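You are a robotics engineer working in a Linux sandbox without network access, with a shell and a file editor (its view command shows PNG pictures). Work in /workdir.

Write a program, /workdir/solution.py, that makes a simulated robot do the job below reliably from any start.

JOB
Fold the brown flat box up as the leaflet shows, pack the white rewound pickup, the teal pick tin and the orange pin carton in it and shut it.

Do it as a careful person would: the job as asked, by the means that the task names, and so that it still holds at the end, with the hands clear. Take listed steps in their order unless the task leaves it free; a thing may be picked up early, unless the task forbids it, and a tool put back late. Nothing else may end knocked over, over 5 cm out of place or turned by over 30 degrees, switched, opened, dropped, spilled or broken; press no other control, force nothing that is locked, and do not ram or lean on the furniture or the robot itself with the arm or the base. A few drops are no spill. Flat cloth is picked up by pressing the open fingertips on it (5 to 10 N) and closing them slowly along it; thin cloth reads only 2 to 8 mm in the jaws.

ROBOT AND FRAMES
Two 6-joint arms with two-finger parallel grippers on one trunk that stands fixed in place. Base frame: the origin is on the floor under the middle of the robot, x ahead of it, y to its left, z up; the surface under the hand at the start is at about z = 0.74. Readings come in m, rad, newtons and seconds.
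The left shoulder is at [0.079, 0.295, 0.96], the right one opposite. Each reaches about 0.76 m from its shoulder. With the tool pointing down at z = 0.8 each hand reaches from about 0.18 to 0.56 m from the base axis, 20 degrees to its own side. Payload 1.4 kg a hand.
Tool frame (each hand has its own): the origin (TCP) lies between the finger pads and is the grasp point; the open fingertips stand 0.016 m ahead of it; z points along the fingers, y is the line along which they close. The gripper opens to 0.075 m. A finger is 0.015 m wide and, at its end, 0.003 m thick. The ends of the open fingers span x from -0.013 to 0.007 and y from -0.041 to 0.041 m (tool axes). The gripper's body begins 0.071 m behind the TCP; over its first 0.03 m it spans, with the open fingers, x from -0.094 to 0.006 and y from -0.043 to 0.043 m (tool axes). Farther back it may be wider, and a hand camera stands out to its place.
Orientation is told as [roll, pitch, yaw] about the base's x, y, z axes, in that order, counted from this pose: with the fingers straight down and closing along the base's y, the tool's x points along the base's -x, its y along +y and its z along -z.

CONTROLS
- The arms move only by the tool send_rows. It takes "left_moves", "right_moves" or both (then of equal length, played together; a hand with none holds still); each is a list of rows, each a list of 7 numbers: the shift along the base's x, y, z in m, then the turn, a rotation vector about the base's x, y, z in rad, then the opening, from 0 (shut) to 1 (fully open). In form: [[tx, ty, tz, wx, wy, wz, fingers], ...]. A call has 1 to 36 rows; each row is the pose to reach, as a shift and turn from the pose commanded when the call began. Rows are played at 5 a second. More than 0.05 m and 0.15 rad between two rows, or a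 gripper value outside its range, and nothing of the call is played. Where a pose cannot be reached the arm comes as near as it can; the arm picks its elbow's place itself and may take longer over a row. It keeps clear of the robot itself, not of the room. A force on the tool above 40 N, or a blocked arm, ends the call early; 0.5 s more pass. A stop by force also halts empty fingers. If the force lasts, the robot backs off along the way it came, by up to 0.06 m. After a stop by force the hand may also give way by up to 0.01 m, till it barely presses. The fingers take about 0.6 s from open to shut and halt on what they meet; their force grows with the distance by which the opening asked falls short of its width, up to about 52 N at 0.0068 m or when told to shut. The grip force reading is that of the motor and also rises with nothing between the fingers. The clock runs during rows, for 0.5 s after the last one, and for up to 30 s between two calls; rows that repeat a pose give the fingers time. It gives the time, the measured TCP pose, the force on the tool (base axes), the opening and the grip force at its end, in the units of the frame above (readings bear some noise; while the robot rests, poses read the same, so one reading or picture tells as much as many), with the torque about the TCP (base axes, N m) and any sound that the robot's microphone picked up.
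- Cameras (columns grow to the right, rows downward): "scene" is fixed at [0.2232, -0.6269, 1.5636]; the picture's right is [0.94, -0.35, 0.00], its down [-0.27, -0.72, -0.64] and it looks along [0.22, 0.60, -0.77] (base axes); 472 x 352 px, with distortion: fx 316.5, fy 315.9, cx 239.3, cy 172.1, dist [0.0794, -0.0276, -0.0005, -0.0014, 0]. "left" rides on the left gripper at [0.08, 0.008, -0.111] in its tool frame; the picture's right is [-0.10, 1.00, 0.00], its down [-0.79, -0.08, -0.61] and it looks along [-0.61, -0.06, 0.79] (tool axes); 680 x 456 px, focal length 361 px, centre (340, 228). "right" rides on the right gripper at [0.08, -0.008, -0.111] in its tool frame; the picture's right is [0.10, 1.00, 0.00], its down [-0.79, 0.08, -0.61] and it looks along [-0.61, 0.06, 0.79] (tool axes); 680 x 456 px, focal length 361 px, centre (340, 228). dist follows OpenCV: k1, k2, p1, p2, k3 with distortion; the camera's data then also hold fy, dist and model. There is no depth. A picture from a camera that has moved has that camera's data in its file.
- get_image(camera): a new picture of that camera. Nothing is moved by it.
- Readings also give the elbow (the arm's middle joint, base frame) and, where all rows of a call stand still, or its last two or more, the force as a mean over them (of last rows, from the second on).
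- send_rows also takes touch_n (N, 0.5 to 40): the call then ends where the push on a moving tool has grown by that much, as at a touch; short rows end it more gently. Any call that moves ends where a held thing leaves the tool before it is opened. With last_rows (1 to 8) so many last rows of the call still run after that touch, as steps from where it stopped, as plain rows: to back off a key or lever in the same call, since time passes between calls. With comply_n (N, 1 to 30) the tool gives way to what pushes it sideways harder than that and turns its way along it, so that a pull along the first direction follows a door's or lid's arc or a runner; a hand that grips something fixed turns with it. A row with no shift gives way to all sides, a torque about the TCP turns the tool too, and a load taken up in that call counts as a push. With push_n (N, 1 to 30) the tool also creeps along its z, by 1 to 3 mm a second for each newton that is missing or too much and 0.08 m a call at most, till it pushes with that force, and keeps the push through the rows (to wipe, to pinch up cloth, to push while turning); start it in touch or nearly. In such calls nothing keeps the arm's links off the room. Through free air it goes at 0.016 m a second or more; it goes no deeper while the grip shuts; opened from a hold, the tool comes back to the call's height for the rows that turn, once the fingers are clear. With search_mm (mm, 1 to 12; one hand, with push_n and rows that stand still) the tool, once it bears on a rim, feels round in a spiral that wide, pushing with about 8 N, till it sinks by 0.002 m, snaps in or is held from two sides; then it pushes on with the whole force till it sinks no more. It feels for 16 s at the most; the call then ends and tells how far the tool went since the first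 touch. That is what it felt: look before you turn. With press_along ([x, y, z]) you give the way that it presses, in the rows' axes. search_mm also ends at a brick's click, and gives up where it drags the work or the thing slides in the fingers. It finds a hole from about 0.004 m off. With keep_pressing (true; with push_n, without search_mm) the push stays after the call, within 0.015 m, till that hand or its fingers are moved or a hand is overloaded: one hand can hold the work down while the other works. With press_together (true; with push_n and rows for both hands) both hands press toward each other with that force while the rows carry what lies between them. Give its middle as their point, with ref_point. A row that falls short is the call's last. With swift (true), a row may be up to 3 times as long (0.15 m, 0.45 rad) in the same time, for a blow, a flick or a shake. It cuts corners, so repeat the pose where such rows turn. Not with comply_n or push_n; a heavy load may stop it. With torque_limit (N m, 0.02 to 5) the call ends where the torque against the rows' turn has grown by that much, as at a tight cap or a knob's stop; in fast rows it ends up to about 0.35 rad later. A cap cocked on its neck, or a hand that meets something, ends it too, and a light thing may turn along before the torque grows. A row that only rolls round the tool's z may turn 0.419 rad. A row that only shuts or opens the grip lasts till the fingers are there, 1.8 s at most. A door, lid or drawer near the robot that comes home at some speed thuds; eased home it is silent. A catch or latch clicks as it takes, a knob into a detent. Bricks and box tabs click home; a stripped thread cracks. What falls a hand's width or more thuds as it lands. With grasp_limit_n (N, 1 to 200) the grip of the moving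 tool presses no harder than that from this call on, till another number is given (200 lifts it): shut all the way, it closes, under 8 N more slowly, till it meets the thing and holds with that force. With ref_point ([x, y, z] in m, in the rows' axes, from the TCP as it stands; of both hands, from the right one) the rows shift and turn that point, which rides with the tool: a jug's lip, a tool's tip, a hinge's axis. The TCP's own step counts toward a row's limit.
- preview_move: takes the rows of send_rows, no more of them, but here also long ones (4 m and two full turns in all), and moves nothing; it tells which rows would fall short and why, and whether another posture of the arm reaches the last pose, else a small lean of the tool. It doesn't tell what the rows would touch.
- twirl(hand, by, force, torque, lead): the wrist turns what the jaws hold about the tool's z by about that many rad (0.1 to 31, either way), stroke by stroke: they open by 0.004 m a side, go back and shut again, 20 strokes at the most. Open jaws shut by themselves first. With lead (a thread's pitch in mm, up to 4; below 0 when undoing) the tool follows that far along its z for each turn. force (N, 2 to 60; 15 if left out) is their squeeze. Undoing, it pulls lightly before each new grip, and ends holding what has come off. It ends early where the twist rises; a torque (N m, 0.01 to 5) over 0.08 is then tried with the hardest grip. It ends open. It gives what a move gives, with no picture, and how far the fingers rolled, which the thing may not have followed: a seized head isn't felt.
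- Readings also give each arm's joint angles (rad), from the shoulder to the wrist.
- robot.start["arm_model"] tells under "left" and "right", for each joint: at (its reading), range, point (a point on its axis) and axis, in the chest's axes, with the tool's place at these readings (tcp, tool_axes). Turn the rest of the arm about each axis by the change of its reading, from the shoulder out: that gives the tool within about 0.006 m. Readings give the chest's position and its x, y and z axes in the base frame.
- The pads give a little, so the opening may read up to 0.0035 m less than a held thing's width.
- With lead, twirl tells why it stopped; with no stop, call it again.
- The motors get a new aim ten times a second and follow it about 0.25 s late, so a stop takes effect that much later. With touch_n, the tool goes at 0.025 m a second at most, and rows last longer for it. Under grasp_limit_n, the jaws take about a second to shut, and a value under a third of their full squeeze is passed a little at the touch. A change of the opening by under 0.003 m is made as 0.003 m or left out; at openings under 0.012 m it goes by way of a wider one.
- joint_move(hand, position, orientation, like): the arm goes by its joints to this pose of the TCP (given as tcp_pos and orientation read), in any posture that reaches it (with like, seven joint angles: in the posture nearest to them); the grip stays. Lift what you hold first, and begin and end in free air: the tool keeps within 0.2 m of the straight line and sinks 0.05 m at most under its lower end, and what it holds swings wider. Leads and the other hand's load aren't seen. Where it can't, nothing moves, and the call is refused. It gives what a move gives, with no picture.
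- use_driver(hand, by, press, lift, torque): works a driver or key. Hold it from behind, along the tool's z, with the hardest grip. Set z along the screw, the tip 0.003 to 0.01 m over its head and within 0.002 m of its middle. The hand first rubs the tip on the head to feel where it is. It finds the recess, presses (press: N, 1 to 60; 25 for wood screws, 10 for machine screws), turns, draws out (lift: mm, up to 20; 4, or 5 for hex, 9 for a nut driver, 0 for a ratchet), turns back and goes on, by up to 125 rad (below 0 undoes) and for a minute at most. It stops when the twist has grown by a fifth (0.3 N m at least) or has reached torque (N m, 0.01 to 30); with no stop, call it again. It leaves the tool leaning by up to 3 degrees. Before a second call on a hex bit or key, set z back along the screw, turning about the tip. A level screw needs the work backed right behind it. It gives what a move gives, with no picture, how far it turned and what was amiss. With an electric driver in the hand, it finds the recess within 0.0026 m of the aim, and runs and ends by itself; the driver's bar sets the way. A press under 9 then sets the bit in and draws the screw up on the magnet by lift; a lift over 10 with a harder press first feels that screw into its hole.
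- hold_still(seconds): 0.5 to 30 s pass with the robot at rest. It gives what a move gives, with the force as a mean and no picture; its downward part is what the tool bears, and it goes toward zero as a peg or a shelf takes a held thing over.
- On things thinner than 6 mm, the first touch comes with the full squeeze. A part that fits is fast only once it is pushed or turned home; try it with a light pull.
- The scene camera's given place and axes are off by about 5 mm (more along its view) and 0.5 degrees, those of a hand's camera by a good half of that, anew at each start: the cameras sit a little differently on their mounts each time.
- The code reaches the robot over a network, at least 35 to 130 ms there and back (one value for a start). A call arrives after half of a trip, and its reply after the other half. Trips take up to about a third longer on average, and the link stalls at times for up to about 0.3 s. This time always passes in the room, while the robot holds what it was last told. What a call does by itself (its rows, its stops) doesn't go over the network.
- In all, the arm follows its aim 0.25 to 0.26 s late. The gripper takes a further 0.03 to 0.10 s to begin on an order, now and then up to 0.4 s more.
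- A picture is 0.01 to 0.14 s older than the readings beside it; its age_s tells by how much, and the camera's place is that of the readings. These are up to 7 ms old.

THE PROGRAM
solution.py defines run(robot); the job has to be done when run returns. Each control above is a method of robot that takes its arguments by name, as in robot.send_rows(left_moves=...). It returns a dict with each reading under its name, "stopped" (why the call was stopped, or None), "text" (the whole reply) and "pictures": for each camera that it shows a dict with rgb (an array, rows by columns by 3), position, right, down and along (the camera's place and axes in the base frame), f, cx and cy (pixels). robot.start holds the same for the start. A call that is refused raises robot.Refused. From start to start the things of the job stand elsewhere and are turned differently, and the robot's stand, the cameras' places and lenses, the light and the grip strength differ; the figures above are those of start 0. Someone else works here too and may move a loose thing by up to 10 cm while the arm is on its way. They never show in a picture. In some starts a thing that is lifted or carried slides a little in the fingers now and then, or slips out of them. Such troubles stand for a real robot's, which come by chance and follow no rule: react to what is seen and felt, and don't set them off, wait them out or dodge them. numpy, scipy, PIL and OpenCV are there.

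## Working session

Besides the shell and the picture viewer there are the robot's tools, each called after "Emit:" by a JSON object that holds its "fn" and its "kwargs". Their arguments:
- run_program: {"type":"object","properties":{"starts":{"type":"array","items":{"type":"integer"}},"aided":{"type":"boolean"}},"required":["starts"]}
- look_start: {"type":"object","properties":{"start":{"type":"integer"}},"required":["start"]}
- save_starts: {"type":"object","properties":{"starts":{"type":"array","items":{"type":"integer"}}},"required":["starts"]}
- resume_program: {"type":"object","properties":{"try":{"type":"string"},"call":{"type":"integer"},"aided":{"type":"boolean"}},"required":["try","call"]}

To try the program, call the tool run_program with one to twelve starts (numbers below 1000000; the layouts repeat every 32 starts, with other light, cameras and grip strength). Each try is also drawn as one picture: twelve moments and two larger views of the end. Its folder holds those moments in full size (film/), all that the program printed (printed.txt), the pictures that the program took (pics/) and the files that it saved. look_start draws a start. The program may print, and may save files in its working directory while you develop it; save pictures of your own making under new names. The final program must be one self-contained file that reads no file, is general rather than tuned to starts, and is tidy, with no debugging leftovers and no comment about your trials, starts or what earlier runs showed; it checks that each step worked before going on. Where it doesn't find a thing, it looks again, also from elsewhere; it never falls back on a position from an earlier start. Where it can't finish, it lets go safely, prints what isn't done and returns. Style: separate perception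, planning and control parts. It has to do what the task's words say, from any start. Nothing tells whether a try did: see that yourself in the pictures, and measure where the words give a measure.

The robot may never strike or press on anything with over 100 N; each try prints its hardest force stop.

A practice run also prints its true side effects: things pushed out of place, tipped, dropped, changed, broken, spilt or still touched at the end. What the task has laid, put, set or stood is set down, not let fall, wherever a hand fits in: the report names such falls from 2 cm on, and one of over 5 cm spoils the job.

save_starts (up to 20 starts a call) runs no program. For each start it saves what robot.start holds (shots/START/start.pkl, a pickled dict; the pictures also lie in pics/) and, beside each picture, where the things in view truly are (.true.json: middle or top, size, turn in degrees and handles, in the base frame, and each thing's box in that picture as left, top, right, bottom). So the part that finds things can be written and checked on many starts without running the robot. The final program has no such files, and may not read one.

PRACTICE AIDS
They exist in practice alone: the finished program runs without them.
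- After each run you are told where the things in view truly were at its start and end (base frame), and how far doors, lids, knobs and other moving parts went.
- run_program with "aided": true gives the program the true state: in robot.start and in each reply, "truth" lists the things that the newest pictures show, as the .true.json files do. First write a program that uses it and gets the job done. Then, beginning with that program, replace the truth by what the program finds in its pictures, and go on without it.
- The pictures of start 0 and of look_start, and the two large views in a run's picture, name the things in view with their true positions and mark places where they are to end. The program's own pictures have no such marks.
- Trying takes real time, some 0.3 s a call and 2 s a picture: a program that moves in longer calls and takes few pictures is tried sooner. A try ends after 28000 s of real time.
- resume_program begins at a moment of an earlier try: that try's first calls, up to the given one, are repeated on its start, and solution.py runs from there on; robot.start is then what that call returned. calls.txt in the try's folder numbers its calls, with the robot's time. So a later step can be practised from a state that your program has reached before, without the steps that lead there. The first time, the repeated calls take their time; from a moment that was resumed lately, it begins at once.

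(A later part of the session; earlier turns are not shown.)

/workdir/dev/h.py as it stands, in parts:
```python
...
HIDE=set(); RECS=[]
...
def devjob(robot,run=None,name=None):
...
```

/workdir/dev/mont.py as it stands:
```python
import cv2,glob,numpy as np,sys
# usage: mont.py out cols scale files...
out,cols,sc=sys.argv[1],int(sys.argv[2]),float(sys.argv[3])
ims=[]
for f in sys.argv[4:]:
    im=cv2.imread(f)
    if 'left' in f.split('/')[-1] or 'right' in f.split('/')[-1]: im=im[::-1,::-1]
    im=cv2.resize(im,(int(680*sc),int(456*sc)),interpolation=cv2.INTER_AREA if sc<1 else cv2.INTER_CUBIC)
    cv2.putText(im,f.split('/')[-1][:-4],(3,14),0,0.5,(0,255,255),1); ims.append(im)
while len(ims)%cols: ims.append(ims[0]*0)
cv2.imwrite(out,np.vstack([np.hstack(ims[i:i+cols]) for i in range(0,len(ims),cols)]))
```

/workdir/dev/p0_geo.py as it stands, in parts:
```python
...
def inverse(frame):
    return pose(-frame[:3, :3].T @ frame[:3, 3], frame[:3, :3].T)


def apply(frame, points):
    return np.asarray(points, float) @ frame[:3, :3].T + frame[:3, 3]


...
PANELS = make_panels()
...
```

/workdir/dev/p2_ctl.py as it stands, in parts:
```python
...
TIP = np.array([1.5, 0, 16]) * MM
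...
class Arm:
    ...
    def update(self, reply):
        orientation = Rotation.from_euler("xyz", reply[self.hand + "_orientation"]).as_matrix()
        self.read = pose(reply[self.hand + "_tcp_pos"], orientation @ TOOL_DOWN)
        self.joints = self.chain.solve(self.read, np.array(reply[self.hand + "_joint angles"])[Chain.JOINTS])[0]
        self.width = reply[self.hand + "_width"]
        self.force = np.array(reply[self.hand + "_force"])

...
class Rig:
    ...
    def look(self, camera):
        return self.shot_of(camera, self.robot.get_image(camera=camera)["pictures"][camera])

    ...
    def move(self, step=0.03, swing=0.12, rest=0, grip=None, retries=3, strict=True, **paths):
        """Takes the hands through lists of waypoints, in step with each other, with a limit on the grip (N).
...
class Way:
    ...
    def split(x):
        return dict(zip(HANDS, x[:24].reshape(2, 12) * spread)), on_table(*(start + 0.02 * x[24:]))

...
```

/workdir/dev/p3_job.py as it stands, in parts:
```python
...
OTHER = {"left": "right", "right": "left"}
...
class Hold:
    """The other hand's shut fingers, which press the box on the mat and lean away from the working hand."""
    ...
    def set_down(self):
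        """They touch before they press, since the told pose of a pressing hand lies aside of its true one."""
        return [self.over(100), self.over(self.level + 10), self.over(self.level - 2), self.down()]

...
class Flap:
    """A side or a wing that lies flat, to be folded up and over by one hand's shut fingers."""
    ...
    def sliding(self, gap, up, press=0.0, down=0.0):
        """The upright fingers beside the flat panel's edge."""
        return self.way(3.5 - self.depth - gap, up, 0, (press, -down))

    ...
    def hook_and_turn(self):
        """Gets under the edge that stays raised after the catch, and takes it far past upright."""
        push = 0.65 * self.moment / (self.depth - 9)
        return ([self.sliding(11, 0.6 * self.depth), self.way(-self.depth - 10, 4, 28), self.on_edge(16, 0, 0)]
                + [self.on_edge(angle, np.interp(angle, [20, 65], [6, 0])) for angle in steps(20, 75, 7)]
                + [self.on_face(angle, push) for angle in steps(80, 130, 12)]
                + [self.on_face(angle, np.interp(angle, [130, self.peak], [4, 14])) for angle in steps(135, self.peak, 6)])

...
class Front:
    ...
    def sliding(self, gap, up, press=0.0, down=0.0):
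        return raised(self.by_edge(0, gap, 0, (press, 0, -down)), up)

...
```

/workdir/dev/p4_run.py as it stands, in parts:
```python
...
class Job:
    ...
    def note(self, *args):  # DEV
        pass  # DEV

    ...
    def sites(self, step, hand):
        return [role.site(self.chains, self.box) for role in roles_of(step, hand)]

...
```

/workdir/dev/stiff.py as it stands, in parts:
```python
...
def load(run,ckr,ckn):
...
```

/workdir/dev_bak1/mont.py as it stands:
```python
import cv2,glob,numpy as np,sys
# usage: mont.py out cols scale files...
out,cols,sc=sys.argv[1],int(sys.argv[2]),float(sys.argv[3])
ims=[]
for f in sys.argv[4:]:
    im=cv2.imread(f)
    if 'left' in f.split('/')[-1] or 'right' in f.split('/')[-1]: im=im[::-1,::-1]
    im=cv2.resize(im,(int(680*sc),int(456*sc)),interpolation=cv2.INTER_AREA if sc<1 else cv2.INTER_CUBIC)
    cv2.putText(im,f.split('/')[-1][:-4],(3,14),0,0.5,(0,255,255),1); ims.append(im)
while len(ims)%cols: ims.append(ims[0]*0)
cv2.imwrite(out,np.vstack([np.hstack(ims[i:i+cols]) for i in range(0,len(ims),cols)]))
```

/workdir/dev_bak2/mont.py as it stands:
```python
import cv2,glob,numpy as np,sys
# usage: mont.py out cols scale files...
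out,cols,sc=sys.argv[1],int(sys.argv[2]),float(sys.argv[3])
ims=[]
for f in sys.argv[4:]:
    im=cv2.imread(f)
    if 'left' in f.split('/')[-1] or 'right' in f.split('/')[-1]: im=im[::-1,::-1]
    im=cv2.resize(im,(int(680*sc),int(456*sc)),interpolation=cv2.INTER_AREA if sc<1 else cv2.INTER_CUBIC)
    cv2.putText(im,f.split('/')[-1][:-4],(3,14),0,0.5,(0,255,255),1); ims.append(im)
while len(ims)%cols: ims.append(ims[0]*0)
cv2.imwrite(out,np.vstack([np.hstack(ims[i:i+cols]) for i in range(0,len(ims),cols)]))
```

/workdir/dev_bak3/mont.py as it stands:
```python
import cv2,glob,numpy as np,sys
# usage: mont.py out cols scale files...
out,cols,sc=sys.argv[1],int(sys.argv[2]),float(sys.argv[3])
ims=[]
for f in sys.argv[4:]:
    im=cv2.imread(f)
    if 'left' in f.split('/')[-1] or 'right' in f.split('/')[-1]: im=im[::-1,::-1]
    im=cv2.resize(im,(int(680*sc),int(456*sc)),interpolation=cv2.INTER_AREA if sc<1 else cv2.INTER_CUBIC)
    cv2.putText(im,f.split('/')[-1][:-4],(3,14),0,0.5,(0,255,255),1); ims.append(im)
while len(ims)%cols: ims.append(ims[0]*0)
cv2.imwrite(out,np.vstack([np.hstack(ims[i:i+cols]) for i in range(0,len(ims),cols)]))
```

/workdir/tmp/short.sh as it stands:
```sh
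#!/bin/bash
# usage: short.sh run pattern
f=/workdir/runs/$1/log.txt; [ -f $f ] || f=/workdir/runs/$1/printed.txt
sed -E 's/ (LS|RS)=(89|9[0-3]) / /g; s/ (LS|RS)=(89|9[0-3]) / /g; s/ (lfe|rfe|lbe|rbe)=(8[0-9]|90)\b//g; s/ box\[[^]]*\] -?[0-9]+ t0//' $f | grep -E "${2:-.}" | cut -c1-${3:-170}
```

```bash
cd /workdir; ls runs/078_start32/pics/*.png | tail -3;  ls runs/078_start35/pics/*.png | tail -3; ls runs/078_start38/pics/*.png | tail -3; python3 dev/mont.py tmp/m.png 3 0.7 $(ls runs/078_start32/pics/*.png | tail -3) $(ls runs/078_start35/pics/*.png | tail -3) $(ls runs/078_start38/pics/*.png | tail -3); sed -n 1,110p dev/p1_vis.py
```

```text
runs/078_start32/pics/275_right.png
runs/078_start32/pics/278_left.png
runs/078_start32/pics/282_right.png
runs/078_start35/pics/291_left.png
runs/078_start35/pics/298_left.png
runs/078_start35/pics/301_left.png
runs/078_start38/pics/297_left.png
runs/078_start38/pics/301_left.png
runs/078_start38/pics/308_left.png
from p0_geo import *  # DEV
# ============================================================================
# Perception
# ============================================================================

UNSEEN_EDGE = 0.15


class Shot:
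    """A picture with its camera's pose in the base frame."""

    def __init__(self, picture, hand=None, joints=None):
        self.hand, self.joints = hand, joints
        axes = np.array([picture["right"], picture["down"], picture["along"]], float).T
        self.told = pose(picture["position"], Rotation.from_matrix(axes).as_matrix())
        self.camera = self.told
        self.focal = np.array([picture["f"], picture.get("fy", picture["f"])])
        self.centre = np.array([picture["cx"], picture["cy"]]) - 0.5
        self.distortion = picture.get("dist")
        self.rgb = cv2.GaussianBlur(np.asarray(picture["rgb"], np.float32), (0, 0), 0.7)
        self.light = self.rgb.mean(-1)
        logs = np.log(self.rgb + 4)
        self.warmth = logs[..., 0] - logs[..., 2]
        self.green = logs[..., 1] - (logs[..., 0] + logs[..., 2]) / 2
        self.hidden = np.zeros(self.light.shape, np.uint8)

    def hide_gripper(self, tool, width):
        """Marks the part of the picture that the camera's own gripper covers."""
        fingers = finger_edges(width)
        finger = np.r_[fingers[len(fingers) // 2:], np.array([(7, 27, -45), (7, 27, -71), (7, 0, -71)]) * MM + width / 2 * Y]
        for part in (finger, finger * [1, -1, 1], GRIPPER_BODY):
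            pixels = self.pixels(apply(inverse(self.told) @ tool, part))
            cv2.fillConvexPoly(self.hidden, cv2.convexHull(np.int32(np.clip(pixels, -2000, 2000))), 1)
        self.hidden = cv2.dilate(self.hidden, np.ones((11, 11), np.uint8))

    def tints(self):
        """Warmth, green and lightness, each against that of the grey mat."""
        grey = ((np.abs(self.warmth) < 0.27) & (np.abs(self.green) < 0.07) & (self.light > 70) & (self.light < 185)
                & (self.hidden == 0))
        warmth, green, light = (np.median(image[grey]) if grey.any() else usual
                                for image, usual in ((self.warmth, 0), (self.green, 0), (self.light, 120)))
        return self.warmth - warmth, self.green - green, self.light / light

    def on_level(self, pixel, height):
        """The point at a height that a pixel of an undistorted picture shows."""
        ray = self.camera[:3, :3] @ [*((pixel - self.centre) / self.focal), 1.0]
        return self.camera[:3, 3] + ray * (height - self.camera[2, 3]) / min(ray[2], -1e-3)

    def pixels(self, points):
        """Pixels of points given in the camera's frame."""
        flat = points[..., :2] / np.maximum(points[..., 2:], 0.01)
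        if self.distortion is not None:
            k1, k2, p1, p2, k3 = self.distortion
            a, b = np.clip(flat[..., 0], -1.1, 1.1), np.clip(flat[..., 1], -1.1, 1.1)
            r2 = a * a + b * b
            gain = 1 + k1 * r2 + k2 * r2 ** 2 + k3 * r2 ** 3
            flat = np.stack([a * gain + 2 * p1 * a * b + p2 * (r2 + 2 * a * a),
                             b * gain + p1 * (r2 + 2 * b * b) + 2 * p2 * a * b], -1)
        return flat * self.focal + self.centre

    def project(self, points):
        return self.pixels(apply(inverse(self.camera), points))

    def inside(self, pixels, border=1):
        height, width = self.light.shape
        return ((pixels[..., 0] >= border) & (pixels[..., 0] <= width - 1 - border)
                & (pixels[..., 1] >= border) & (pixels[..., 1] <= height - 1 - border))

    def cut_edges(self):
        """From 0 where the picture is smooth, over a little on a plain line, to 1 on the dark flutes of cut card."""
        light = np.log(self.light + 10)
        slope = np.linalg.norm([cv2.Sobel(image, cv2.CV_32F, *order) / 8 for image in (light, self.warmth)
                                for order in ((1, 0), (0, 1))], axis=0)
        flutes = cv2.morphologyEx(light, cv2.MORPH_BLACKHAT, np.ones((7, 7), np.uint8)) * (self.warmth > 0.25)
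        strength = 0.3 * np.minimum(slope / 0.08, 1) + 0.7 * np.minimum(flutes / 0.3, 1)
        return np.where(self.hidden > 0, UNSEEN_EDGE, cv2.GaussianBlur(strength, (0, 0), 1.2))

    def card_evidence(self):
        """+1 where the picture shows card, -1 where it shows something else, 0 where the robot may hide it."""
        card = (self.warmth > 0.3) & (self.warmth < 0.95) & (self.green > 0.0) & (self.green < 0.25)
        return np.where((self.light < 55) | (self.hidden > 0), 0.0, np.where(card, 1.0, -1.0)).astype(np.float32)


def sample(image, pixels):
    return map_coordinates(image, [pixels[..., 1], pixels[..., 0]], order=1, cval=0.0)


def box_template(angles, eye, cell, size):
    """What the box covers of the table as +1 with a rim of -1, for an eye given in the box's frame."""
    mask, frames = np.zeros((size, size), np.uint8), panel_frames(angles)
    for name, panel in PANELS.items():
        corners = apply(frames[name], np.c_[panel.outline, np.full(len(panel.outline), CARD)])
        shadow = eye + (corners - eye) * (eye[2] - CARD) / np.maximum(eye[2] - corners[:, 2:], 0.05)
        cv2.fillPoly(mask, [np.round((shadow[:, :2] / cell + size // 2) * 16).astype(np.int32)], 1, shift=4)
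    width = 2 * int(round(0.016 / cell)) + 1
    kernel = cv2.getStructuringElement(cv2.MORPH_ELLIPSE, (width, width))
    rim = cv2.dilate(mask, kernel) - mask
    core = cv2.erode(mask, kernel)
    return mask - 0.6 * core.astype(np.float32) - rim


def search_box(shots, guess, angles, reach, turns, cell=0.004):
    """The box's pose by a template search on the table's plane, within a reach and some turns of a guess."""
    size, centre, yaws = 2 * int(0.28 / cell) + 1, guess[:2, 3], yaw_of(guess) + turns * DEG
    steps = np.arange(-int(reach / cell) - size // 2, int(reach / cell) + size // 2 + 1) * cell
    xs, ys = np.meshgrid(centre[0] + steps, centre[1] + steps)
    ground = np.stack([xs, ys, np.full_like(xs, TABLE_Z + CARD)], -1)
    evidence = sum(sample(shot.card_evidence(), shot.project(ground)) for shot in shots)
    evidence = np.clip(evidence, -1, 1).astype(np.float32)
    template = box_template(angles, apply(inverse(guess), shots[0].camera[:3, 3]), cell, size).astype(np.float32)
```

View /workdir/tmp/m.png

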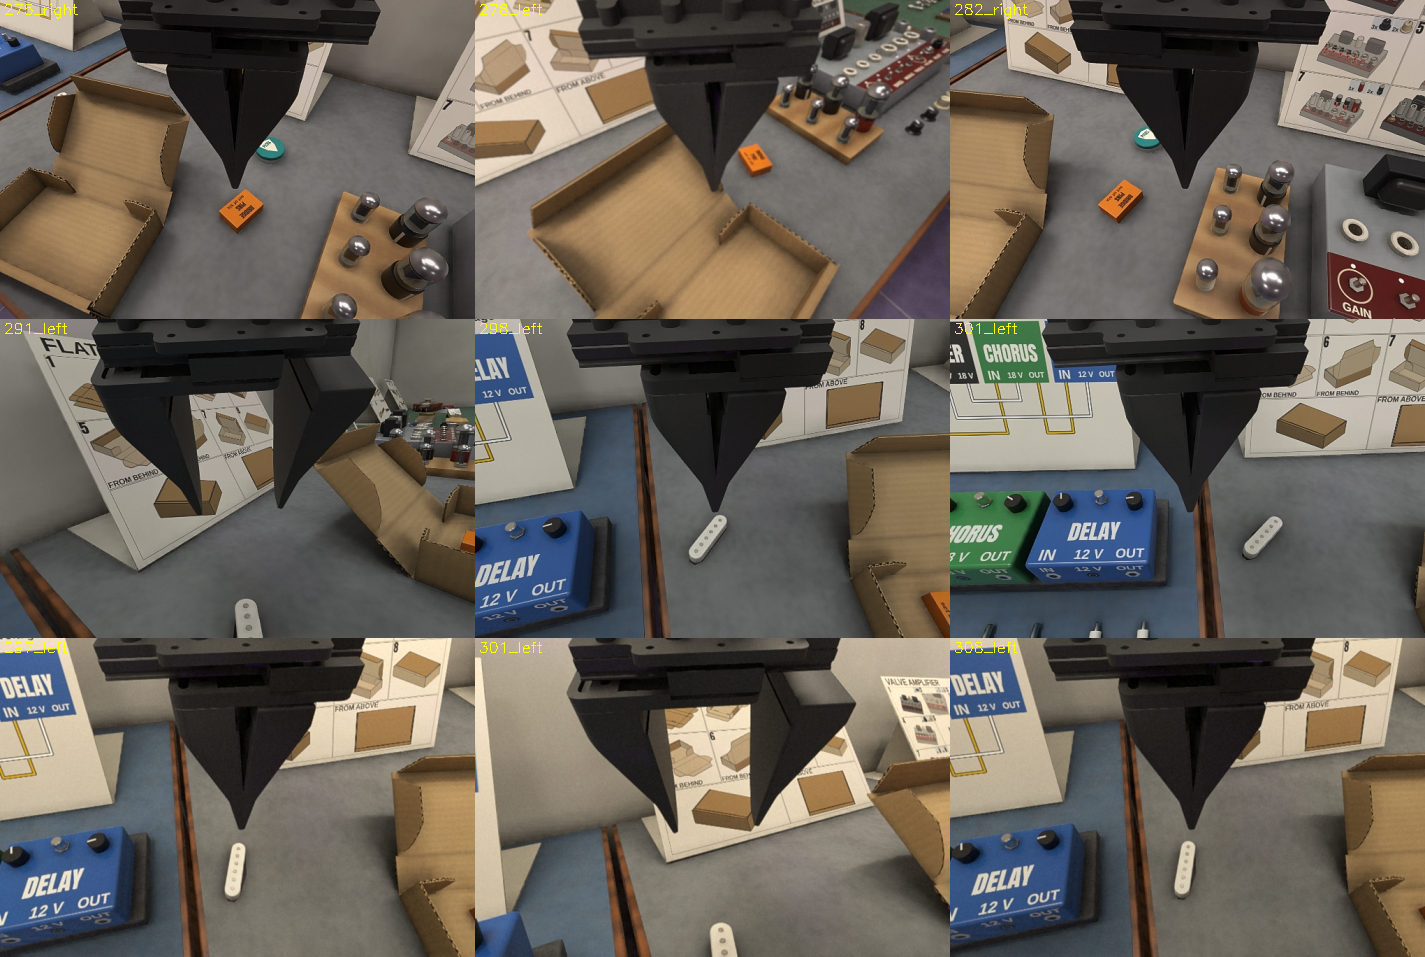

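```bash
cd /workdir; python3 dev/mont.py tmp/m.png 3 0.6 $(ls runs/078_start32/pics/*.png | tail -6 | head -3); for k in 36 41 42; do echo "== $k"; sed -n '/^wing/,$p' runs/078_start$k/log.txt > tmp/x.txt; sed -E 's/ (LS|RS)=(89|9[0-3]) / /g; s/ (LS|RS)=(89|9[0-3]) / /g; s/ (lfe|rfe|lbe|rbe)=(8[0-9]|90)\b//g; s/ (FW|top|IW)=[0-9]+//g' tmp/x.txt | cut -c1-150 | head -24; done
```

```text
== 36
wing left 0
[136] 415s touch: box[380, 72, 742] -90 t0 |l tip[-134.5, 165.4, 0.5] P[-0.2, 0.8, -2.5] w0
[137] 417s push: box[380, 72, 742] -90 t0 |l tip[-121.5, 164.1, 1.4] P[12.2, 0.1, -4.5] w0
[138] 421s caught: lw=55 box[380, 72, 742] -90 t0 |l tip[-108.0, 163.8, 28.3] P[12.4, -0.1, -5.2] w0
[139] 429s peak: lw=172 box[380, 72, 742] -90 t0 |l tip[-63.2, 159.2, 3.9] P[0.9, -1.0, -8.3] w0
  [145] fit wing l n230 s0.95 d[0.4, -0.5, 1.1] -0.2 lw?=101/102
  [148] fit wing r n233 s1.00 d[-0.7, -2.5, -2.4] 0.3 
wing right 0
[150] 462s touch: lw=102 box[380, 72, 742] -90 t0 |r tip[133.9, 164.0, 0.3] P[-0.3, 1.3, -2.6] w0
[151] 464s push: lw=102 box[380, 72, 742] -90 t0 |r tip[78.2, 160.7, 4.4] P[-0.8, 0.5, -0.7] w0
wing: the fingertips didn't meet the edge
[151] 464s setback: lw=102 box[380, 72, 742] -90 t0 |l tip[-47.6, 144.2, -2.3] P[3.8, -0.6, -13.4] w0 |r tip[78.2, 160.7, 4.4] P[-0.8, 0.5, -0.7] w0
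  [159] fit wing r n225 s1.02 d[0.7, -0.2, -3.1] -0.1 rw?=1/0
wing right 1
[161] 487s touch: lw=102 box[380, 72, 742] -90 t0 |r tip[134.9, 164.5, -1.8] P[0.2, -0.1, 0.2] w0
[162] 489s push: lw=102 box[380, 72, 742] -90 t0 |r tip[124.0, 161.9, -1.7] P[-13.1, 1.9, -6.4] w0
[163] 493s caught: lw=102 rw=3 box[380, 72, 742] -90 t0 |r tip[66.0, 159.7, 26.7] P[1.0, -0.7, 0.9] w0
[164] 500s peak: lw=102 rw=3 box[380, 72, 742] -90 t0 |r tip[64.2, 150.7, -3.4] P[-0.1, 0.9, -8.0] w0
  [170] fit wing r n220 s1.02 d[0.3, 1.2, -2.2] -0.1 rw?=4/3
wing: not yet as it should be: right wing
  [173] fit wing r n231 s1.01 d[0.2, -0.1, -2.3] -0.0 rw?=4/3
wing right 2
[175] 529s touch: lw=102 rw=3 box[380, 72, 742] -90 t0 |r tip[134.0, 165.8, -0.3] P[0.0, 1.0, -1.9] w0
[176] 531s push: lw=102 rw=3 box[380, 72, 742] -90 t0 |r tip[123.5, 161.3, -2.0] P[-12.0, 0.9, -3.8] w0
== 41
wing left 0
[140] 411s touch: box[399, 62, 742] -90 t0 |l tip[-134.3, 166.0, 0.2] P[-0.1, 0.8, -2.3] w0
[141] 412s push: box[399, 62, 742] -90 t0 |l tip[-119.3, 164.7, 0.8] P[11.2, -0.3, -3.4] w0
[142] 416s caught: lw=66 box[399, 62, 742] -90 t0 |l tip[-100.5, 171.0, 30.7] P[11.6, -1.9, -4.9] w0
[143] 424s peak: lw=172 box[399, 62, 742] -90 t0 |l tip[-59.6, 160.6, 4.2] P[0.2, -0.8, -8.7] w0
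  [149] fit wing l n180 s0.78 d[0.4, -2.6, 8.6] 0.2 lw?=77/101
wing: not yet as it should be: left wing
  [152] fit wing l n184 s0.77 d[-0.5, 2.5, 9.3] 0.0 lw?=102/101
  [155] fit wing r n242 s1.00 d[1.7, 0.7, -1.6] 0.4 
wing right 0
[157] 464s touch: lw=101 box[399, 62, 742] -90 t0 |r tip[135.3, 164.9, -1.3] P[0.7, -1.1, 1.5] w0
[158] 466s push: lw=101 box[399, 62, 742] -90 t0 |r tip[123.8, 162.1, -1.1] P[-12.6, -0.1, -3.7] w0
[159] 470s caught: lw=101 rw=118 box[399, 62, 742] -90 t0 |r tip[79.9, 162.5, 27.9] P[-4.6, -0.6, -2.5] w0
[160] 478s peak: lw=101 rw=61 box[399, 62, 742] -90 t0 |r tip[64.1, 149.9, -2.8] P[0.3, 0.0, -6.7] w0
  [166] fit wing r n237 s1.00 d[0.3, 1.3, -1.0] -0.3 rw?=58/58
wing: not yet as it should be: right wing
  [169] fit wing r n230 s0.99 d[0.3, 0.5, -0.8] -0.1 rw?=58/58
wing right 1
[171] 514s peak: lw=101 rw=61 box[399, 62, 742] -90 t0 |r tip[64.8, 150.3, -2.2] P[0.0, 0.3, -7.1] w0
  [177] fit wing r n233 s1.01 d[-0.4, -0.9, -1.3] 0.1 rw?=58/58
wing: not yet as it should be: right wing
  [180] fit wing r n241 s1.00 d[-0.6, -0.3, -1.0] 0.1 rw?=58/58
wing right 2
[182] 549s peak: lw=101 rw=61 box[399, 61, 742] -90 t0 |r tip[65.2, 150.7, -2.5] P[-0.3, 0.6, -7.5] w0
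== 42
wing left 0
[137] 403s touch: box[417, 55, 742] -82 t0 |l tip[-133.9, 165.6, 1.8] P[0.3, 2.2, -4.8] w0
[138] 405s push: box[417, 55, 742] -82 t0 |l tip[-80.0, 160.6, 3.5] P[0.2, -0.7, 0.9] w0
wing: the fingertips didn't meet the edge
[138] 405s setback: box[417, 55, 742] -82 t0 |l tip[-80.0, 160.6, 3.5] P[0.2, -0.7, 0.9] w0 |r tip[48.0, 142.9, -7.2] P[-1.6, -1.7, -11.7] w0
  [146] fit wing l n220 s0.95 d[-0.1, -0.7, -0.8] -0.0 lw?=2/0
wing left 1
[148] 427s touch: box[416, 55, 742] -82 t0 |l tip[-134.3, 165.1, 1.9] P[0.3, 1.5, -3.8] w0
[149] 429s push: box[416, 55, 742] -82 t0 |l tip[-81.4, 160.1, 4.1] P[0.7, 0.3, -0.7] w0
wing: the fingertips didn't meet the edge
[149] 429s setback: box[416, 55, 742] -82 t0 |l tip[-81.4, 160.1, 4.1] P[0.7, 0.3, -0.7] w0 |r tip[48.3, 143.0, -7.0] P[-2.1, -1.2, -12.4] w0
  [157] fit wing l n220 s0.98 d[-0.6, 0.2, -0.1] -0.1 lw?=2/0
wing left 2
[159] 453s touch: box[415, 56, 742] -82 t0 |l tip[-134.6, 166.0, 1.9] P[0.2, 1.1, -3.4] w0
[160] 455s push: box[415, 56, 742] -82 t0 |l tip[-79.4, 161.4, 3.8] P[0.2, 0.1, -0.4] w0
wing: the fingertips didn't meet the edge
[160] 455s setback: box[415, 56, 742] -82 t0 |l tip[-79.4, 161.4, 3.8] P[0.2, 0.1, -0.4] w0 |r tip[48.5, 143.4, -7.3] P[-1.4, -2.2, -11.1] w0
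GIVEUP the step 'wing' fails
```

View /workdir/tmp/m.png

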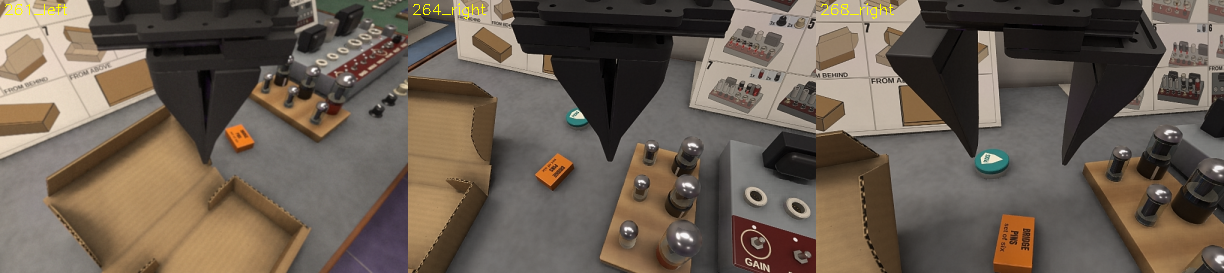

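```bash
cd /workdir; grep -n "wing\|def finger_edges" -A0 dev/p0_geo.py | head; sed -n '/^def finger_edges/,/^def hand_points/p' dev/p0_geo.py; cd dev; python3 -c "
from p0_geo import *
np.set_printoptions(precision=1,suppress=True)
print(PANELS['right wing'].outline*1000); print(PANELS['right side'].outline*1000)"; cd ..; grep wing runs/078_start41/cks.txt runs/078_start42/cks.txt; cut -c1-200 runs/078_start40/log.txt | head -30; ls runs/078_start41/film | head -20
```

```text
59:    swing = turn_vector(second[:3, :3] @ first[:3, :3].T)
60:    return pose(first[:3, 3] + share * (second[:3, 3] - first[:3, 3]), turn(share * swing) @ first[:3, :3])
--
122:        panels[name + " wing"] = Panel("lid", (s * 92, 0), -s * Y, sided(
--
164:def finger_edges(width=0.0):
def finger_edges(width=0.0):
    """Points along the long edges of both fingers, in the tool's frame."""
    z = np.arange(16.0, -50.0, -1.0)
    slanted = np.interp(z, [-50, -45, -35, -20, 0, 16], [-98, -75, -52, -36, -17, -4])
    thickness = np.interp(z, [-60, -30, -10, 0, 16], [27, 14, 7, 5, 2.5])
    return np.concatenate([np.c_[x, side * (y * MM + width / 2) / MM, z] * MM for side in (-1, 1)
                           for x in (slanted, 0 * z + 7) for y in (0 * z, thickness)])


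def block(low, high, spacing):
    """Points all over the faces of a block (mm)."""
    axes = [np.linspace(a, b, max(2, int((b - a) / spacing) + 1)) for a, b in zip(low, high)]
    points = np.stack(np.meshgrid(*axes), -1).reshape(-1, 3)
    return points[((points == low) | (points == high)).any(1)] * MM


GRIPPER_BODY = block((-94, -55, -101), (6, 55, -71), 10)
WRIST_AND_CAMERA = np.r_[block((-74, -30, -260), (-14, 30, -101), 12), block((-14, -15, -150), (80, 15, -125), 12),
                         apply(pose((0.08, 0, -0.111), turn(-0.66 * Y)), block((-21, -29, -23), (21, 29, 3), 8))]


def hand_points(width):
[[ 92.  107.9]
 [100.5 109.6]
 [109.7 116.1]
 [119.1 129.2]
 [127.5 145.4]
 [127.5 183.1]
 [ 92.  196.8]]
[[ 96.5 -53. ]
 [139.9 -53. ]
 [139.9  53. ]
 [ 96.5  53. ]]
runs/078_start41/cks.txt:wing4_0 138
runs/078_start41/cks.txt:wing3_0 155
runs/078_start41/cks.txt:wing3_1 169
runs/078_start41/cks.txt:wing3_2 180
runs/078_start42/cks.txt:wing4_0 135
runs/078_start42/cks.txt:wing4_1 146
runs/078_start42/cks.txt:wing4_2 157
mounts [1.0, 1.0]
misfits [1.2 1.5 1.  0.8 2.1 2.7 1.3 1.6 2.3 1.2 1.9 1.6]
fits [(141, 0.98), (119, 0.98), (114, 0.97), (155, 0.89), (175, 0.99), (125, 0.93), (142, 0.95), (130, 0.95), (106, 0.91), (147, 0.84), (188, 0.84), (153, 0.97)] 2.7310597653678492 [238.5 138.7] -123.
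items {'pickup': array([391., 321.]), 'tin': array([ 329., -117.]), 'carton': array([ 228., -107.])} 0.152
  [30] fit side l n154 s0.97 d[3.2, -0.3, -0.3] -0.3 
side left 0
side: right hand out of reach, approached as far as the arm can: row 5 (row 5: the arm would meet the robot's body; short by 0.009 m and 0.035 rad)
[32] 78s setback:  box[242, 139, 741] -123 t0 |l tip[-147.9, 1.1, 0.1] P[0.0, 0.0, 0.0] w0 |r tip[51.3, -2.3, 4.5] P[0.0, 0.0, 0.0] w0
  [42] fit side l n152 s0.99 d[5.9, 2.1, 0.2] 0.5 LS?=1/0 lfe?=1/0 lbe?=-0/0
side left 1
side: right hand out of reach, approached as far as the arm can: row 5 (row 5: the arm would meet the robot's body; short by 0.01 m and 0.035 rad)
[44] 103s setback: lbe=1 box[241, 133, 741] -123 t0 |l tip[-145.2, -0.6, 2.5] P[0.0, 0.0, 0.0] w0 |r tip[52.5, -2.9, 4.6] P[0.0, 0.0, 0.0] w0
  [54] fit side l n141 s0.95 d[4.7, 1.9, -0.2] 0.6 LS?=0/0 lfe?=1/0 lbe?=2/1
side left 2
side: right hand out of reach, approached as far as the arm can: row 5 (row 5: the arm would meet the robot's body; short by 0.008 m and 0.035 rad)
[56] 128s setback: lbe=1 box[239, 127, 741] -122 t0 |l tip[-146.8, -0.6, 0.4] P[0.0, 0.0, 0.0] w0 |r tip[52.1, -2.3, 4.6] P[0.0, 0.0, 0.0] w0
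GIVEUP the step 'side' fails
00_0s.png
01_31s.png
02_62s.png
03_88s.png
04_123s.png
05_156s.png
06_206s.png
07_245s.png
08_314s.png
09_396s.png
10_478s.png
11_564s.png
```

```bash
cd /workdir; cat > solution.py <<'E'
import sys; sys.path.insert(0,'/workdir/dev')
from h import *
from p4_run import *
import h
h.HIDE.update('LS RS lfe rfe lbe rbe FW top IW lw'.split())
@main
def run(robot):
    j=devjob(robot,'078_start41','wing3_1'); hand='right'; rig=j.rig
    site, held = j.sites('wing', hand); print(site.ease)
    flap, hold = Flap(site, hand, 'wing'), Hold(held, OTHER[hand], 'wing')
    rig.move(**{hand: [flap.sliding(11, 100), flap.sliding(11, 40)], hold.hand: hold.set_down()})
    for k,w in enumerate(flap.hook_and_turn()):
        rig.move(**{hand:[w]},step=0.012)
        j.note(f"{k} aim{(apply(inverse(j.box)@w.pose,TIP)/MM).round(1)} f{(w.effort@j.box[:3,:3]).round(1)}",hand)
        if k in (9,11,13): rig.look(hand)
    print('DONE')
E
```

```text
(no output)
```

Emit:
{"fn": "resume_program", "kwargs": {"try": "078_start41", "call": 169, "aided": true}}

```text
start 41: the program ran to its end; ended at 524 s after 27 calls; force stops 0; side effects: flat box lid is still touched; picture: runs/079_start41/film.png
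truly, at the start (base frame, m): brown flat box middle [0.461, 0.076, 0.741], turned -106.0 degrees; white rewound pickup middle [0.577, 0.268, 0.749], turned 140.0 degrees; brown flat box inside top [0.462, 0.075, 0.743], turned -106.0 degrees; teal pick tin middle [0.645, -0.135, 0.748], turned 115.0 degrees; orange pin carton middle [0.365, -0.152, 0.748], turned -164.0 degrees; brown flat box left front ear middle [0.417, 0.212, 0.741], turned to -0.0 degrees (shut 90.0, open 0.0); brown flat box inner wall middle [0.338, 0.112, 0.741], turned to -0.0 degrees (shut 90.0, open 0.0); brown flat box wall top middle [0.362, 0.105, 0.741], turned to -0.0 degrees (shut 90.0, open 0.0); brown flat box right front ear middle [0.35, -0.015, 0.741], turned to -0.0 degrees (shut 90.0, open 0.0); brown flat box front wall middle [0.385, 0.098, 0.741], turned to -0.0 degrees (shut 90.0, open 0.0); brown flat box right side middle [0.427, -0.038, 0.741], turned to 0.0 degrees (shut 90.0, open 0.0); brown flat box left side middle [0.494, 0.189, 0.741], turned to 0.0 degrees (shut 90.0, open 0.0); brown flat box right back ear middle [0.502, -0.059, 0.741], turned to 0.0 degrees (shut 90.0, open 0.0); small valve middle [0.458, -0.279, 0.778], turned -90.0 degrees; rectifier valve middle [0.458, -0.331, 0.794], turned -55.0 degrees; brown flat box left back ear middle [0.568, 0.167, 0.741], turned to 0.0 degrees (shut 90.0, open 0.0)
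truly, at the end (base frame, m): brown flat box middle [0.399, 0.062, 0.742], turned -90.0 degrees; white rewound pickup middle [0.577, 0.268, 0.749], turned 140.0 degrees; brown flat box inside top [0.401, 0.062, 0.743], turned -90.0 degrees; teal pick tin middle [0.645, -0.135, 0.748], turned 115.0 degrees; orange pin carton middle [0.365, -0.152, 0.748], turned -164.0 degrees; brown flat box left lid wing middle [0.552, 0.152, 0.757], turned to 101.4 degrees (shut 90.0, open 0.0); brown flat box right lid wing middle [0.553, -0.037, 0.755], turned to 61.0 degrees (shut 90.0, open 0.0); brown flat box lid middle [0.55, 0.063, 0.741], turned to 0.2 degrees (shut 90.0, open 0.0); brown flat box back wall middle [0.477, 0.062, 0.741], turned to -0.2 degrees (shut 90.0, open 0.0); brown flat box left back ear middle [0.454, 0.134, 0.763], turned to 83.7 degrees (shut 90.0, open 0.0); brown flat box right back ear middle [0.455, -0.01, 0.763], turned to 84.4 degrees (shut 90.0, open 0.0); brown flat box lid flap middle [0.619, 0.063, 0.741], turned to 0.2 degrees (shut 90.0, open 0.0); brown flat box left side middle [0.398, 0.158, 0.763], turned to 90.0 degrees (shut 90.0, open 0.0); brown flat box right side middle [0.4, -0.035, 0.763], turned to 90.0 degrees (shut 90.0, open 0.0); brown flat box left front ear middle [0.345, 0.131, 0.763], turned to 89.5 degrees (shut 90.0, open 0.0); brown flat box inner wall middle [0.349, 0.061, 0.765], turned to 98.2 degrees (shut 90.0, open 0.0)
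truly, parts that move: brown flat box left front ear turns from 90 (shut) to 0 (open) degrees: -0 at the start, -76.9 to 148.7 on the way, 89.5 at the end; brown flat box inner wall turns from 90 (shut) to 0 (open) degrees: -0 at the start, -2.8 to 110.3 on the way, 98.2 at the end; brown flat box wall top turns from 90 (shut) to 0 (open) degrees: -0 at the start, -3.1 to 98.4 on the way, 80.7 at the end; brown flat box right front ear turns from 90 (shut) to 0 (open) degrees: -0 at the start, -77.6 to 147.8 on the way, 89.6 at the end; brown flat box front wall turns from 90 (shut) to 0 (open) degrees: -0 at the start, -0.6 to 90.6 on the way, 89.4 at the end; brown flat box right side turns from 90 (shut) to 0 (open) degrees: 0 at the start, 0 to 160.4 on the way, 90 at the end; brown flat box left side turns from 90 (shut) to 0 (open) degrees: 0 at the start, 0 to 160.2 on the way, 90 at the end; brown flat box right back ear turns from 90 (shut) to 0 (open) degrees: 0 at the start, -77.5 to 148.4 on the way, 84.4 at the end
DONE
```

```bash
cd /workdir; tmp/short.sh 079_start41 . 160; python3 dev/mont.py tmp/m.png 3 0.6 runs/079_start41/pics/*right.png
```

```text
[0. 0.]
[171] 504s 0 aim[135.  166.   22.8] f[0. 0. 0.]: rw=58 |r tip[133.5, 165.3, 24.6] P[-0.1, 0.8, -1.6] w0
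[172] 506s 1 aim[137.5 166.    5.5] f[0. 0. 0.]: rw=58 |r tip[138.9, 166.1, 5.4] P[-0.3, -0.1, -0.3] w0
[173] 507s 2 aim[126.1 166.    1. ] f[0. 0. 0.]: rw=58 |r tip[126.8, 164.1, 1.2] P[0.1, -0.0, -0.1] w0
[174] 508s 3 aim[125.5 166.    3.4] f[-7.8  0.   3.8]: rw=74 |r tip[102.2, 168.1, 21.5] P[-1.3, 0.2, 0.8] w0
[175] 509s 4 aim[123.9 166.    7.4] f[-7.3 -0.   3.2]: rw=75 |r tip[102.0, 168.1, 24.3] P[-0.1, -0.7, 1.3] w0
[176] 510s 5 aim[121.9 166.   11.1] f[-6.9  0.   2.8]: rw=76 |r tip[101.5, 167.9, 26.8] P[-0.6, -0.1, 0.3] w0
[177] 511s 6 aim[119.5 166.   14.6] f[-6.5  0.   2.6]: rw=78 |r tip[101.0, 167.5, 27.8] P[-0.3, -0.5, 1.2] w0
[178] 511s 7 aim[116.7 166.   17.8] f[-6.1 -0.   2.5]: rw=81 |r tip[99.9, 167.1, 30.2] P[-0.3, -0.3, 0.6] w0
[179] 512s 8 aim[113.5 166.   20.6] f[-5.9  0.   2.5]: rw=85 |r tip[97.9, 167.3, 32.1] P[0.1, -1.0, 1.5] w0
[180] 513s 9 aim[110.  166.   23.1] f[-5.7 -0.   2.5]: rw=90 |r tip[95.1, 167.5, 34.8] P[0.1, -0.9, 1.2] w0
[182] 514s 10 aim[106.2 166.   25. ] f[-5.8  0.   2.3]: rw=61 |r tip[88.4, 168.0, 39.3] P[0.7, -1.1, 1.1] w0
[183] 515s 11 aim[102.2 166.   26.6] f[-6.   0.   1.6]: rw=61 |r tip[83.5, 167.8, 41.4] P[-0.8, 0.3, -1.1] w0
[185] 516s 12 aim[100.4 166.   26.9] f[-5.3  0.   0.9]: rw=61 |r tip[83.3, 166.4, 38.7] P[0.2, -0.1, -0.2] w0
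[186] 516s 13 aim[ 94.6 166.   28.1] f[-5.4  0.  -0.2]: rw=61 |r tip[77.0, 165.2, 37.1] P[-0.3, 0.5, -1.3] w0
[188] 518s 14 aim[ 88.7 166.   28.1] f[-5.2 -0.  -1.4]: rw=61 |r tip[71.6, 164.2, 32.0] P[0.3, -0.1, -0.1] w0
[189] 518s 15 aim[ 82.9 166.   26.6] f[-4.8 -0.  -2.5]: rw=61 |r tip[68.2, 162.2, 26.7] P[1.2, -1.1, 1.6] w0
[190] 519s 16 aim[ 77.3 166.   23.8] f[-4.1  0.  -3.5]: rw=61 |r tip[65.9, 161.6, 21.6] P[-0.5, 0.9, -1.9] w0
[191] 520s 17 aim[ 75.3 166.   22.3] f[-3.8 -0.  -3.8]: rw=61 |r tip[65.6, 159.7, 19.0] P[-0.6, 0.8, -1.6] w0
[192] 521s 18 aim[ 73.  166.   20.2] f[-4.5  0.  -5.5]: rw=61 |r tip[64.4, 157.6, 13.0] P[-0.3, 0.1, -0.7] w0
[193] 522s 19 aim[ 71.  166.   17.9] f[-4.8  0.  -7.4]: rw=61 |r tip[63.4, 154.3, 5.8] P[0.3, -0.3, 0.3] w0
[194] 522s 20 aim[ 69.2 166.   15.3] f[-4.7  0.  -9.5]: rw=61 |r tip[64.3, 151.9, 1.5] P[-0.5, 0.3, -2.0] w0
[195] 523s 21 aim[ 67.8 166.   12.5] f[ -4.2  -0.  -11.5]: rw=61 |r tip[64.5, 150.9, -0.8] P[0.0, -0.4, -3.2] w0
[196] 524s 22 aim[ 66.7 166.    9.5] f[ -3.4  -0.  -13.6]: rw=61 |r tip[65.1, 150.7, -2.9] P[-1.0, 1.0, -8.4] w0
DONE
```

```bash
cd /workdir; cat dev/fake.py; python3 dev/mont.py tmp/m.png 3 0.7 shots/1/pics/000_scene.png shots/14/pics/000_scene.png shots/8/pics/000_scene.png; cd dev; python3 -c "
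import pickle
L=pickle.load(open('../tmp/layouts.pkl','rb'))
print(type(L)); 
for k in (1,14,8): print(k,L[k])" | cut -c1-900; sed -n '/^class Chain/,$p' p0_geo.py
```

```text
"""offline robot that tracks its aims perfectly; checks reach and clearances"""
from synth import *
import p4_run
class FakeRig(Rig):
    def __init__(s,start):
        s.arms={h:Arm(start,h) for h in HANDS}; s.heard=[]; s.t=0; s.worst={}; s.reply={'stopped':None}; s.job=None
        for a in s.arms.values(): a.aim=a.tool
    def wait(s,seconds=.5): s.t+=seconds
    def look(s,c): return None
    def settle(s): pass
    def send(s,orders,grip):
        n=len(next(iter(orders.values()))); s.t+=n*.2+.7; j=s.job
        if grip==22: s.heard=['click click']
        if j: lay=j.layout; bp=box_points(j.angles,4); tree=cKDTree(apply(j.box,bp))
        for i in range(n):
            for h,o in orders.items():
                a=s.arms[h]; told,way=o[i]
                if np.linalg.norm(told[:3,3]-a.told[:3,3])>.05: s.worst['ROW']=-1
                if np.linalg.norm(turn_vector(told[:3,:3]@a.told[:3,:3].T))>.15: s.worst['TURN']=-1
                a.joints=a.order_for(way.pose,way.effort,a.joints)[1]; a.told=told; a.aim=way.pose; a.grip=way.width/OPENING; a.effort=way.effort; a.width=way.width if grip!=18 else s.job.w
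                s.low(h[0]+'sl',a.chain.slack(way.pose)*1000+8)
                if j:
                    P=hand_points(a.width); s.low(h[0]+'room',lay.room(way.pose[None],P)[0]*1000+6)
                    s.low(h[0]+'body',tree.query(apply(way.pose,P[P[:,2]<-.045]),distance_upper_bound=.03)[0].min()*1000)
            P={h:apply(a.aim,hand_points(a.grip*OPENING)) for h,a in s.arms.items()}
            s.low('hands',cKDTree(P['left']).query(P['right'],distance_upper_bound=.03)[0].min()*1000)
        return None,n-1
    def low(s,k,v): s.worst[k]=min(s.worst.get(k,99),v)
def fakejob(k):
    st=pickle.load(open(f'/workdir/shots/{k}/start.pkl','rb')); lay,B=synth(k)
    class J(p4_run.Job):
        def __init__(s): s.rig=FakeRig(st); s.chains=lay.chains; s.box=B; s.angles={}; s.lines=[]; s.table=lay.table; s.items={n:tpose(L[k][f]) for n,f in FULL.items()}; s.packed={}; s.latched=False
        def survey(s): s.rig.move(**{h:[parked(h)] for h in HANDS}); s.rig.worst={}; s.rig.t=40; s.rig.job=s
        def inspect(s,hand,step,doubts=None): s.rig.move(**{hand:[box_view(s.chains[hand],hand,s.box,p4_run.VIEWS[step])]},step=.04); s.note('view '+step,hand)
        def spot_in_box(s,name,shot): s.packed[name]=inverse(s.box)@s.items.pop(name)
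        def plan_packing(s,name): r=super().plan_packing(name); s.w=r[2]; return r
        def touch_mat(s,site,hand): return site,0.
        def withdraw(s): raise GiveUp('setback '+s.out.getvalue().splitlines()[-1])
        def spot(s,*a): return True
        def ck(s,n): s.note(n); s.lines.append('\n   '+n) if s.lines and s.lines[-1][0]!='\n' else 0
        def carry(s,goal,hand): s.lines.append(f'>{hand[0]}{fmt(goal)}'); super().carry(goal,hand)
        def note(s,tag,*h):
            bad={k:round(v) for k,v in s.rig.worst.items() if v<8}; s.rig.worst={}
            if tag in('picked','over') or tag[:5]=='drawn': bad={k:v for k,v in bad.items() if k[1:] not in('room','body')}
            if bad: s.lines.append(f'{tag}/{h[0][0] if h else ""}{bad}'.replace("'",''))
    return J()
if __name__=='__main__':
    import io,contextlib
    p4_run.sight=lambda *a:[]
    for k in map(int,sys.argv[1:]):
        j=fakejob(k)
        j.out=io.StringIO()
        with contextlib.redirect_stdout(j.out):
            try:
                j.begin()
                while j.stages: j.next_stage()
            except GiveUp as e: j.lines.append(f'GIVEUP {e} at {j.stages[0]}')
        print(k,round(j.rig.t),' '.join(l for l in j.lines if l[0]!='\n'),flush=True)
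<class 'dict'>
1 {'brown flat box': {'name': 'brown flat box', 'centre': [0.384, 0.104, 0.741], 'size': [0.193, 0.113, 0.003], 'yaw': 84.0, 'tilt': 0, 'foot_top_z': [0.74, 0.743], 'box': [130, 49, 368, 181]}, 'white rewound pickup': {'name': 'white rewound pickup', 'centre': [0.479, 0.301, 0.749], 'size': [0.072, 0.024, 0.018], 'yaw': 19.0, 'tilt': 0, 'foot_top_z': [0.74, 0.757], 'box': [453, 154, 489, 217]}, 'brown flat box inside': {'name': 'brown flat box inside', 'top': [0.382, 0.104, 0.743], 'size': [0.166, 0.076], 'yaw': 84.0}, 'teal pick tin': {'name': 'teal pick tin', 'centre': [0.436, -0.117, 0.748], 'size': [0.048, 0.048, 0.016], 'yaw': 3.0, 'tilt': 0, 'foot_top_z': [0.74, 0.757], 'box': [34, 180, 94, 227]}, 'orange pin carton': {'name': 'orange pin carton', 'centre': [0.578, -0.157, 0.748], 'size': [0.05, 0.034, 0.017], 'yaw': 166.0, 'tilt': 0, 'foot_top_z': [0.74, 0.757], 'box': [79, 281, 1
14 {'brown flat box': {'name': 'brown flat box', 'centre': [0.489, -0.052, 0.741], 'size': [0.193, 0.113, 0.003], 'yaw': 83.0, 'tilt': 0, 'foot_top_z': [0.74, 0.743], 'box': [0, 215, 41, 266]}, 'white rewound pickup': {'name': 'white rewound pickup', 'centre': [0.452, 0.113, 0.749], 'size': [0.072, 0.024, 0.018], 'yaw': 16.0, 'tilt': 0, 'foot_top_z': [0.74, 0.757], 'box': [0, 161, 70, 223]}, 'brown flat box inside': {'name': 'brown flat box inside', 'top': [0.487, -0.052, 0.743], 'size': [0.166, 0.076], 'yaw': 83.0}, 'teal pick tin': {'name': 'teal pick tin', 'centre': [0.526, -0.282, 0.748], 'size': [0.048, 0.048, 0.016], 'yaw': -173.0, 'tilt': 0, 'foot_top_z': [0.74, 0.757]}, 'orange pin carton': {'name': 'orange pin carton', 'centre': [0.336, -0.343, 0.748], 'size': [0.05, 0.034, 0.017], 'yaw': -140.0, 'tilt': 0, 'foot_top_z': [0.74, 0.757]}, 'yellow patch plug': {'name':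 'yellow patc
8 {'brown flat box': {'name': 'brown flat box', 'centre': [0.242, 0.138, 0.741], 'size': [0.193, 0.113, 0.003], 'yaw': -123.0, 'tilt': 0, 'foot_top_z': [0.74, 0.743], 'box': [8, 0, 300, 135]}, 'white rewound pickup': {'name': 'white rewound pickup', 'centre': [0.391, 0.322, 0.749], 'size': [0.072, 0.024, 0.018], 'yaw': 132.0, 'tilt': 0, 'foot_top_z': [0.74, 0.757], 'box': [374, 131, 434, 193]}, 'brown flat box inside': {'name': 'brown flat box inside', 'top': [0.244, 0.137, 0.743], 'size': [0.166, 0.076], 'yaw': -123.0}, 'teal pick tin': {'name': 'teal pick tin', 'centre': [0.336, -0.116, 0.748], 'size': [0.048, 0.048, 0.016], 'yaw': -55.0, 'tilt': 0, 'foot_top_z': [0.74, 0.757]}, 'orange pin carton': {'name': 'orange pin carton', 'centre': [0.235, -0.107, 0.748], 'size': [0.05, 0.034, 0.017], 'yaw': 142.0, 'tilt': 0, 'foot_top_z': [0.74, 0.757]}, 'brown flat box right lid wing': {'name'
class Chain:
    """Forward and inverse kinematics of one arm, as its motors reckon them."""

    JOINTS = [0, 1, 3, 4, 5, 6]
    BEAM_CORNER = (0.157, 0.832)

    def __init__(self, start, hand):
        model = start["arm_model"][hand]
        chest = np.array(start["chest position"])
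        self.home = np.array(model["at"])[self.JOINTS]
        self.limits = np.array(model["range"])[self.JOINTS]
        self.points = np.array(model["point"])[self.JOINTS] + chest
        self.axes = unit(np.array(model["axis"])[self.JOINTS])
        self.tool = pose(np.array(model["tcp"]) + chest,
                         Rotation.from_matrix(np.array(model["tool_axes"]).T).as_matrix())

    def links(self, joints):
        """The tool's pose and a point and the direction of each joint's axis."""
        frame, points, axes = np.eye(4), [], []
        for point, axis, change in zip(self.points, self.axes, joints - self.home):
            points.append(apply(frame, point))
            axes.append(frame[:3, :3] @ axis)
            frame = frame @ about(point, axis * change)
        return frame @ self.tool, np.array(points), np.array(axes)

    def forward(self, joints):
        return self.links(joints)[0]

    def solve(self, goal, joints):
        """The joint angles nearest to the goal, and by how much they miss it."""
        for _ in range(30):
            tool, points, axes = self.links(joints)
            error = np.r_[goal[:3, 3] - tool[:3, 3], 0.2 * turn_vector(goal[:3, :3] @ tool[:3, :3].T)]
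            if np.abs(error).max() < 2e-5:
                break
            jacobian = np.vstack([np.cross(axes, tool[:3, 3] - points).T, 0.2 * axes.T])
            step = np.linalg.solve(jacobian.T @ jacobian + 1e-5 * np.eye(6), jacobian.T @ error)
            joints = np.clip(joints + step * min(1.0, 0.4 / np.abs(step).max()), *self.limits.T)
        return joints, np.linalg.norm(error)

    def margin(self, joints):
        return np.minimum(joints - self.limits[:, 0], self.limits[:, 1] - joints).min()

    def slack(self, tools):
        """For many poses of the tool, about how far (m) each is from the end of the reach and from the chest."""
        across, fingers, place = tools[..., :3, 0], tools[..., :3, 2], tools[..., :3, 3]
        wrist = place - 0.1663 * fingers - 0.044 * across - [*self.points[0, :2], self.points[1, 2]]
        outward = unit(wrist * [1, 1, 0])
        sideways = np.cross(Z, outward)
        link = unit(fingers - dot(fingers, sideways)[..., None] * sideways)
        span = wrist - 0.074 * link - 0.02 * outward
        length = np.linalg.norm(span, axis=-1)
        forearm = np.arctan2(dot(span, outward), span[..., 2]) + 0.24 + np.arccos(
            np.clip((length ** 2 - 0.0061) / (0.5044 * length), -1, 1))
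        pitch = wrap(np.arctan2(dot(link, outward), link[..., 2]) - forearm)
        roll = np.arccos(np.clip(dot(across, np.cross(sideways, link)), -1, 1))
        margins = [0.51 - length, 0.15 * (1.5 - np.abs(pitch)), 0.15 * (2.0 - roll)]
        camera, body = place + 0.08 * across - 0.118 * fingers, place - 0.044 * across - 0.078 * fingers
        for point, from_beam, from_shoulder in ((camera, 0.043, 0.1), (body, 0.065, 0.125)):
            beyond = point[..., ::2] - self.BEAM_CORNER
            margins += [np.linalg.norm(np.maximum(beyond, 0), axis=-1) + np.minimum(beyond.max(-1), 0) - from_beam,
                        np.linalg.norm(point[..., :2] - self.points[0, :2], axis=-1) - from_shoulder]
        return np.min(margins + [camera[..., 0] - 0.13], 0)
```

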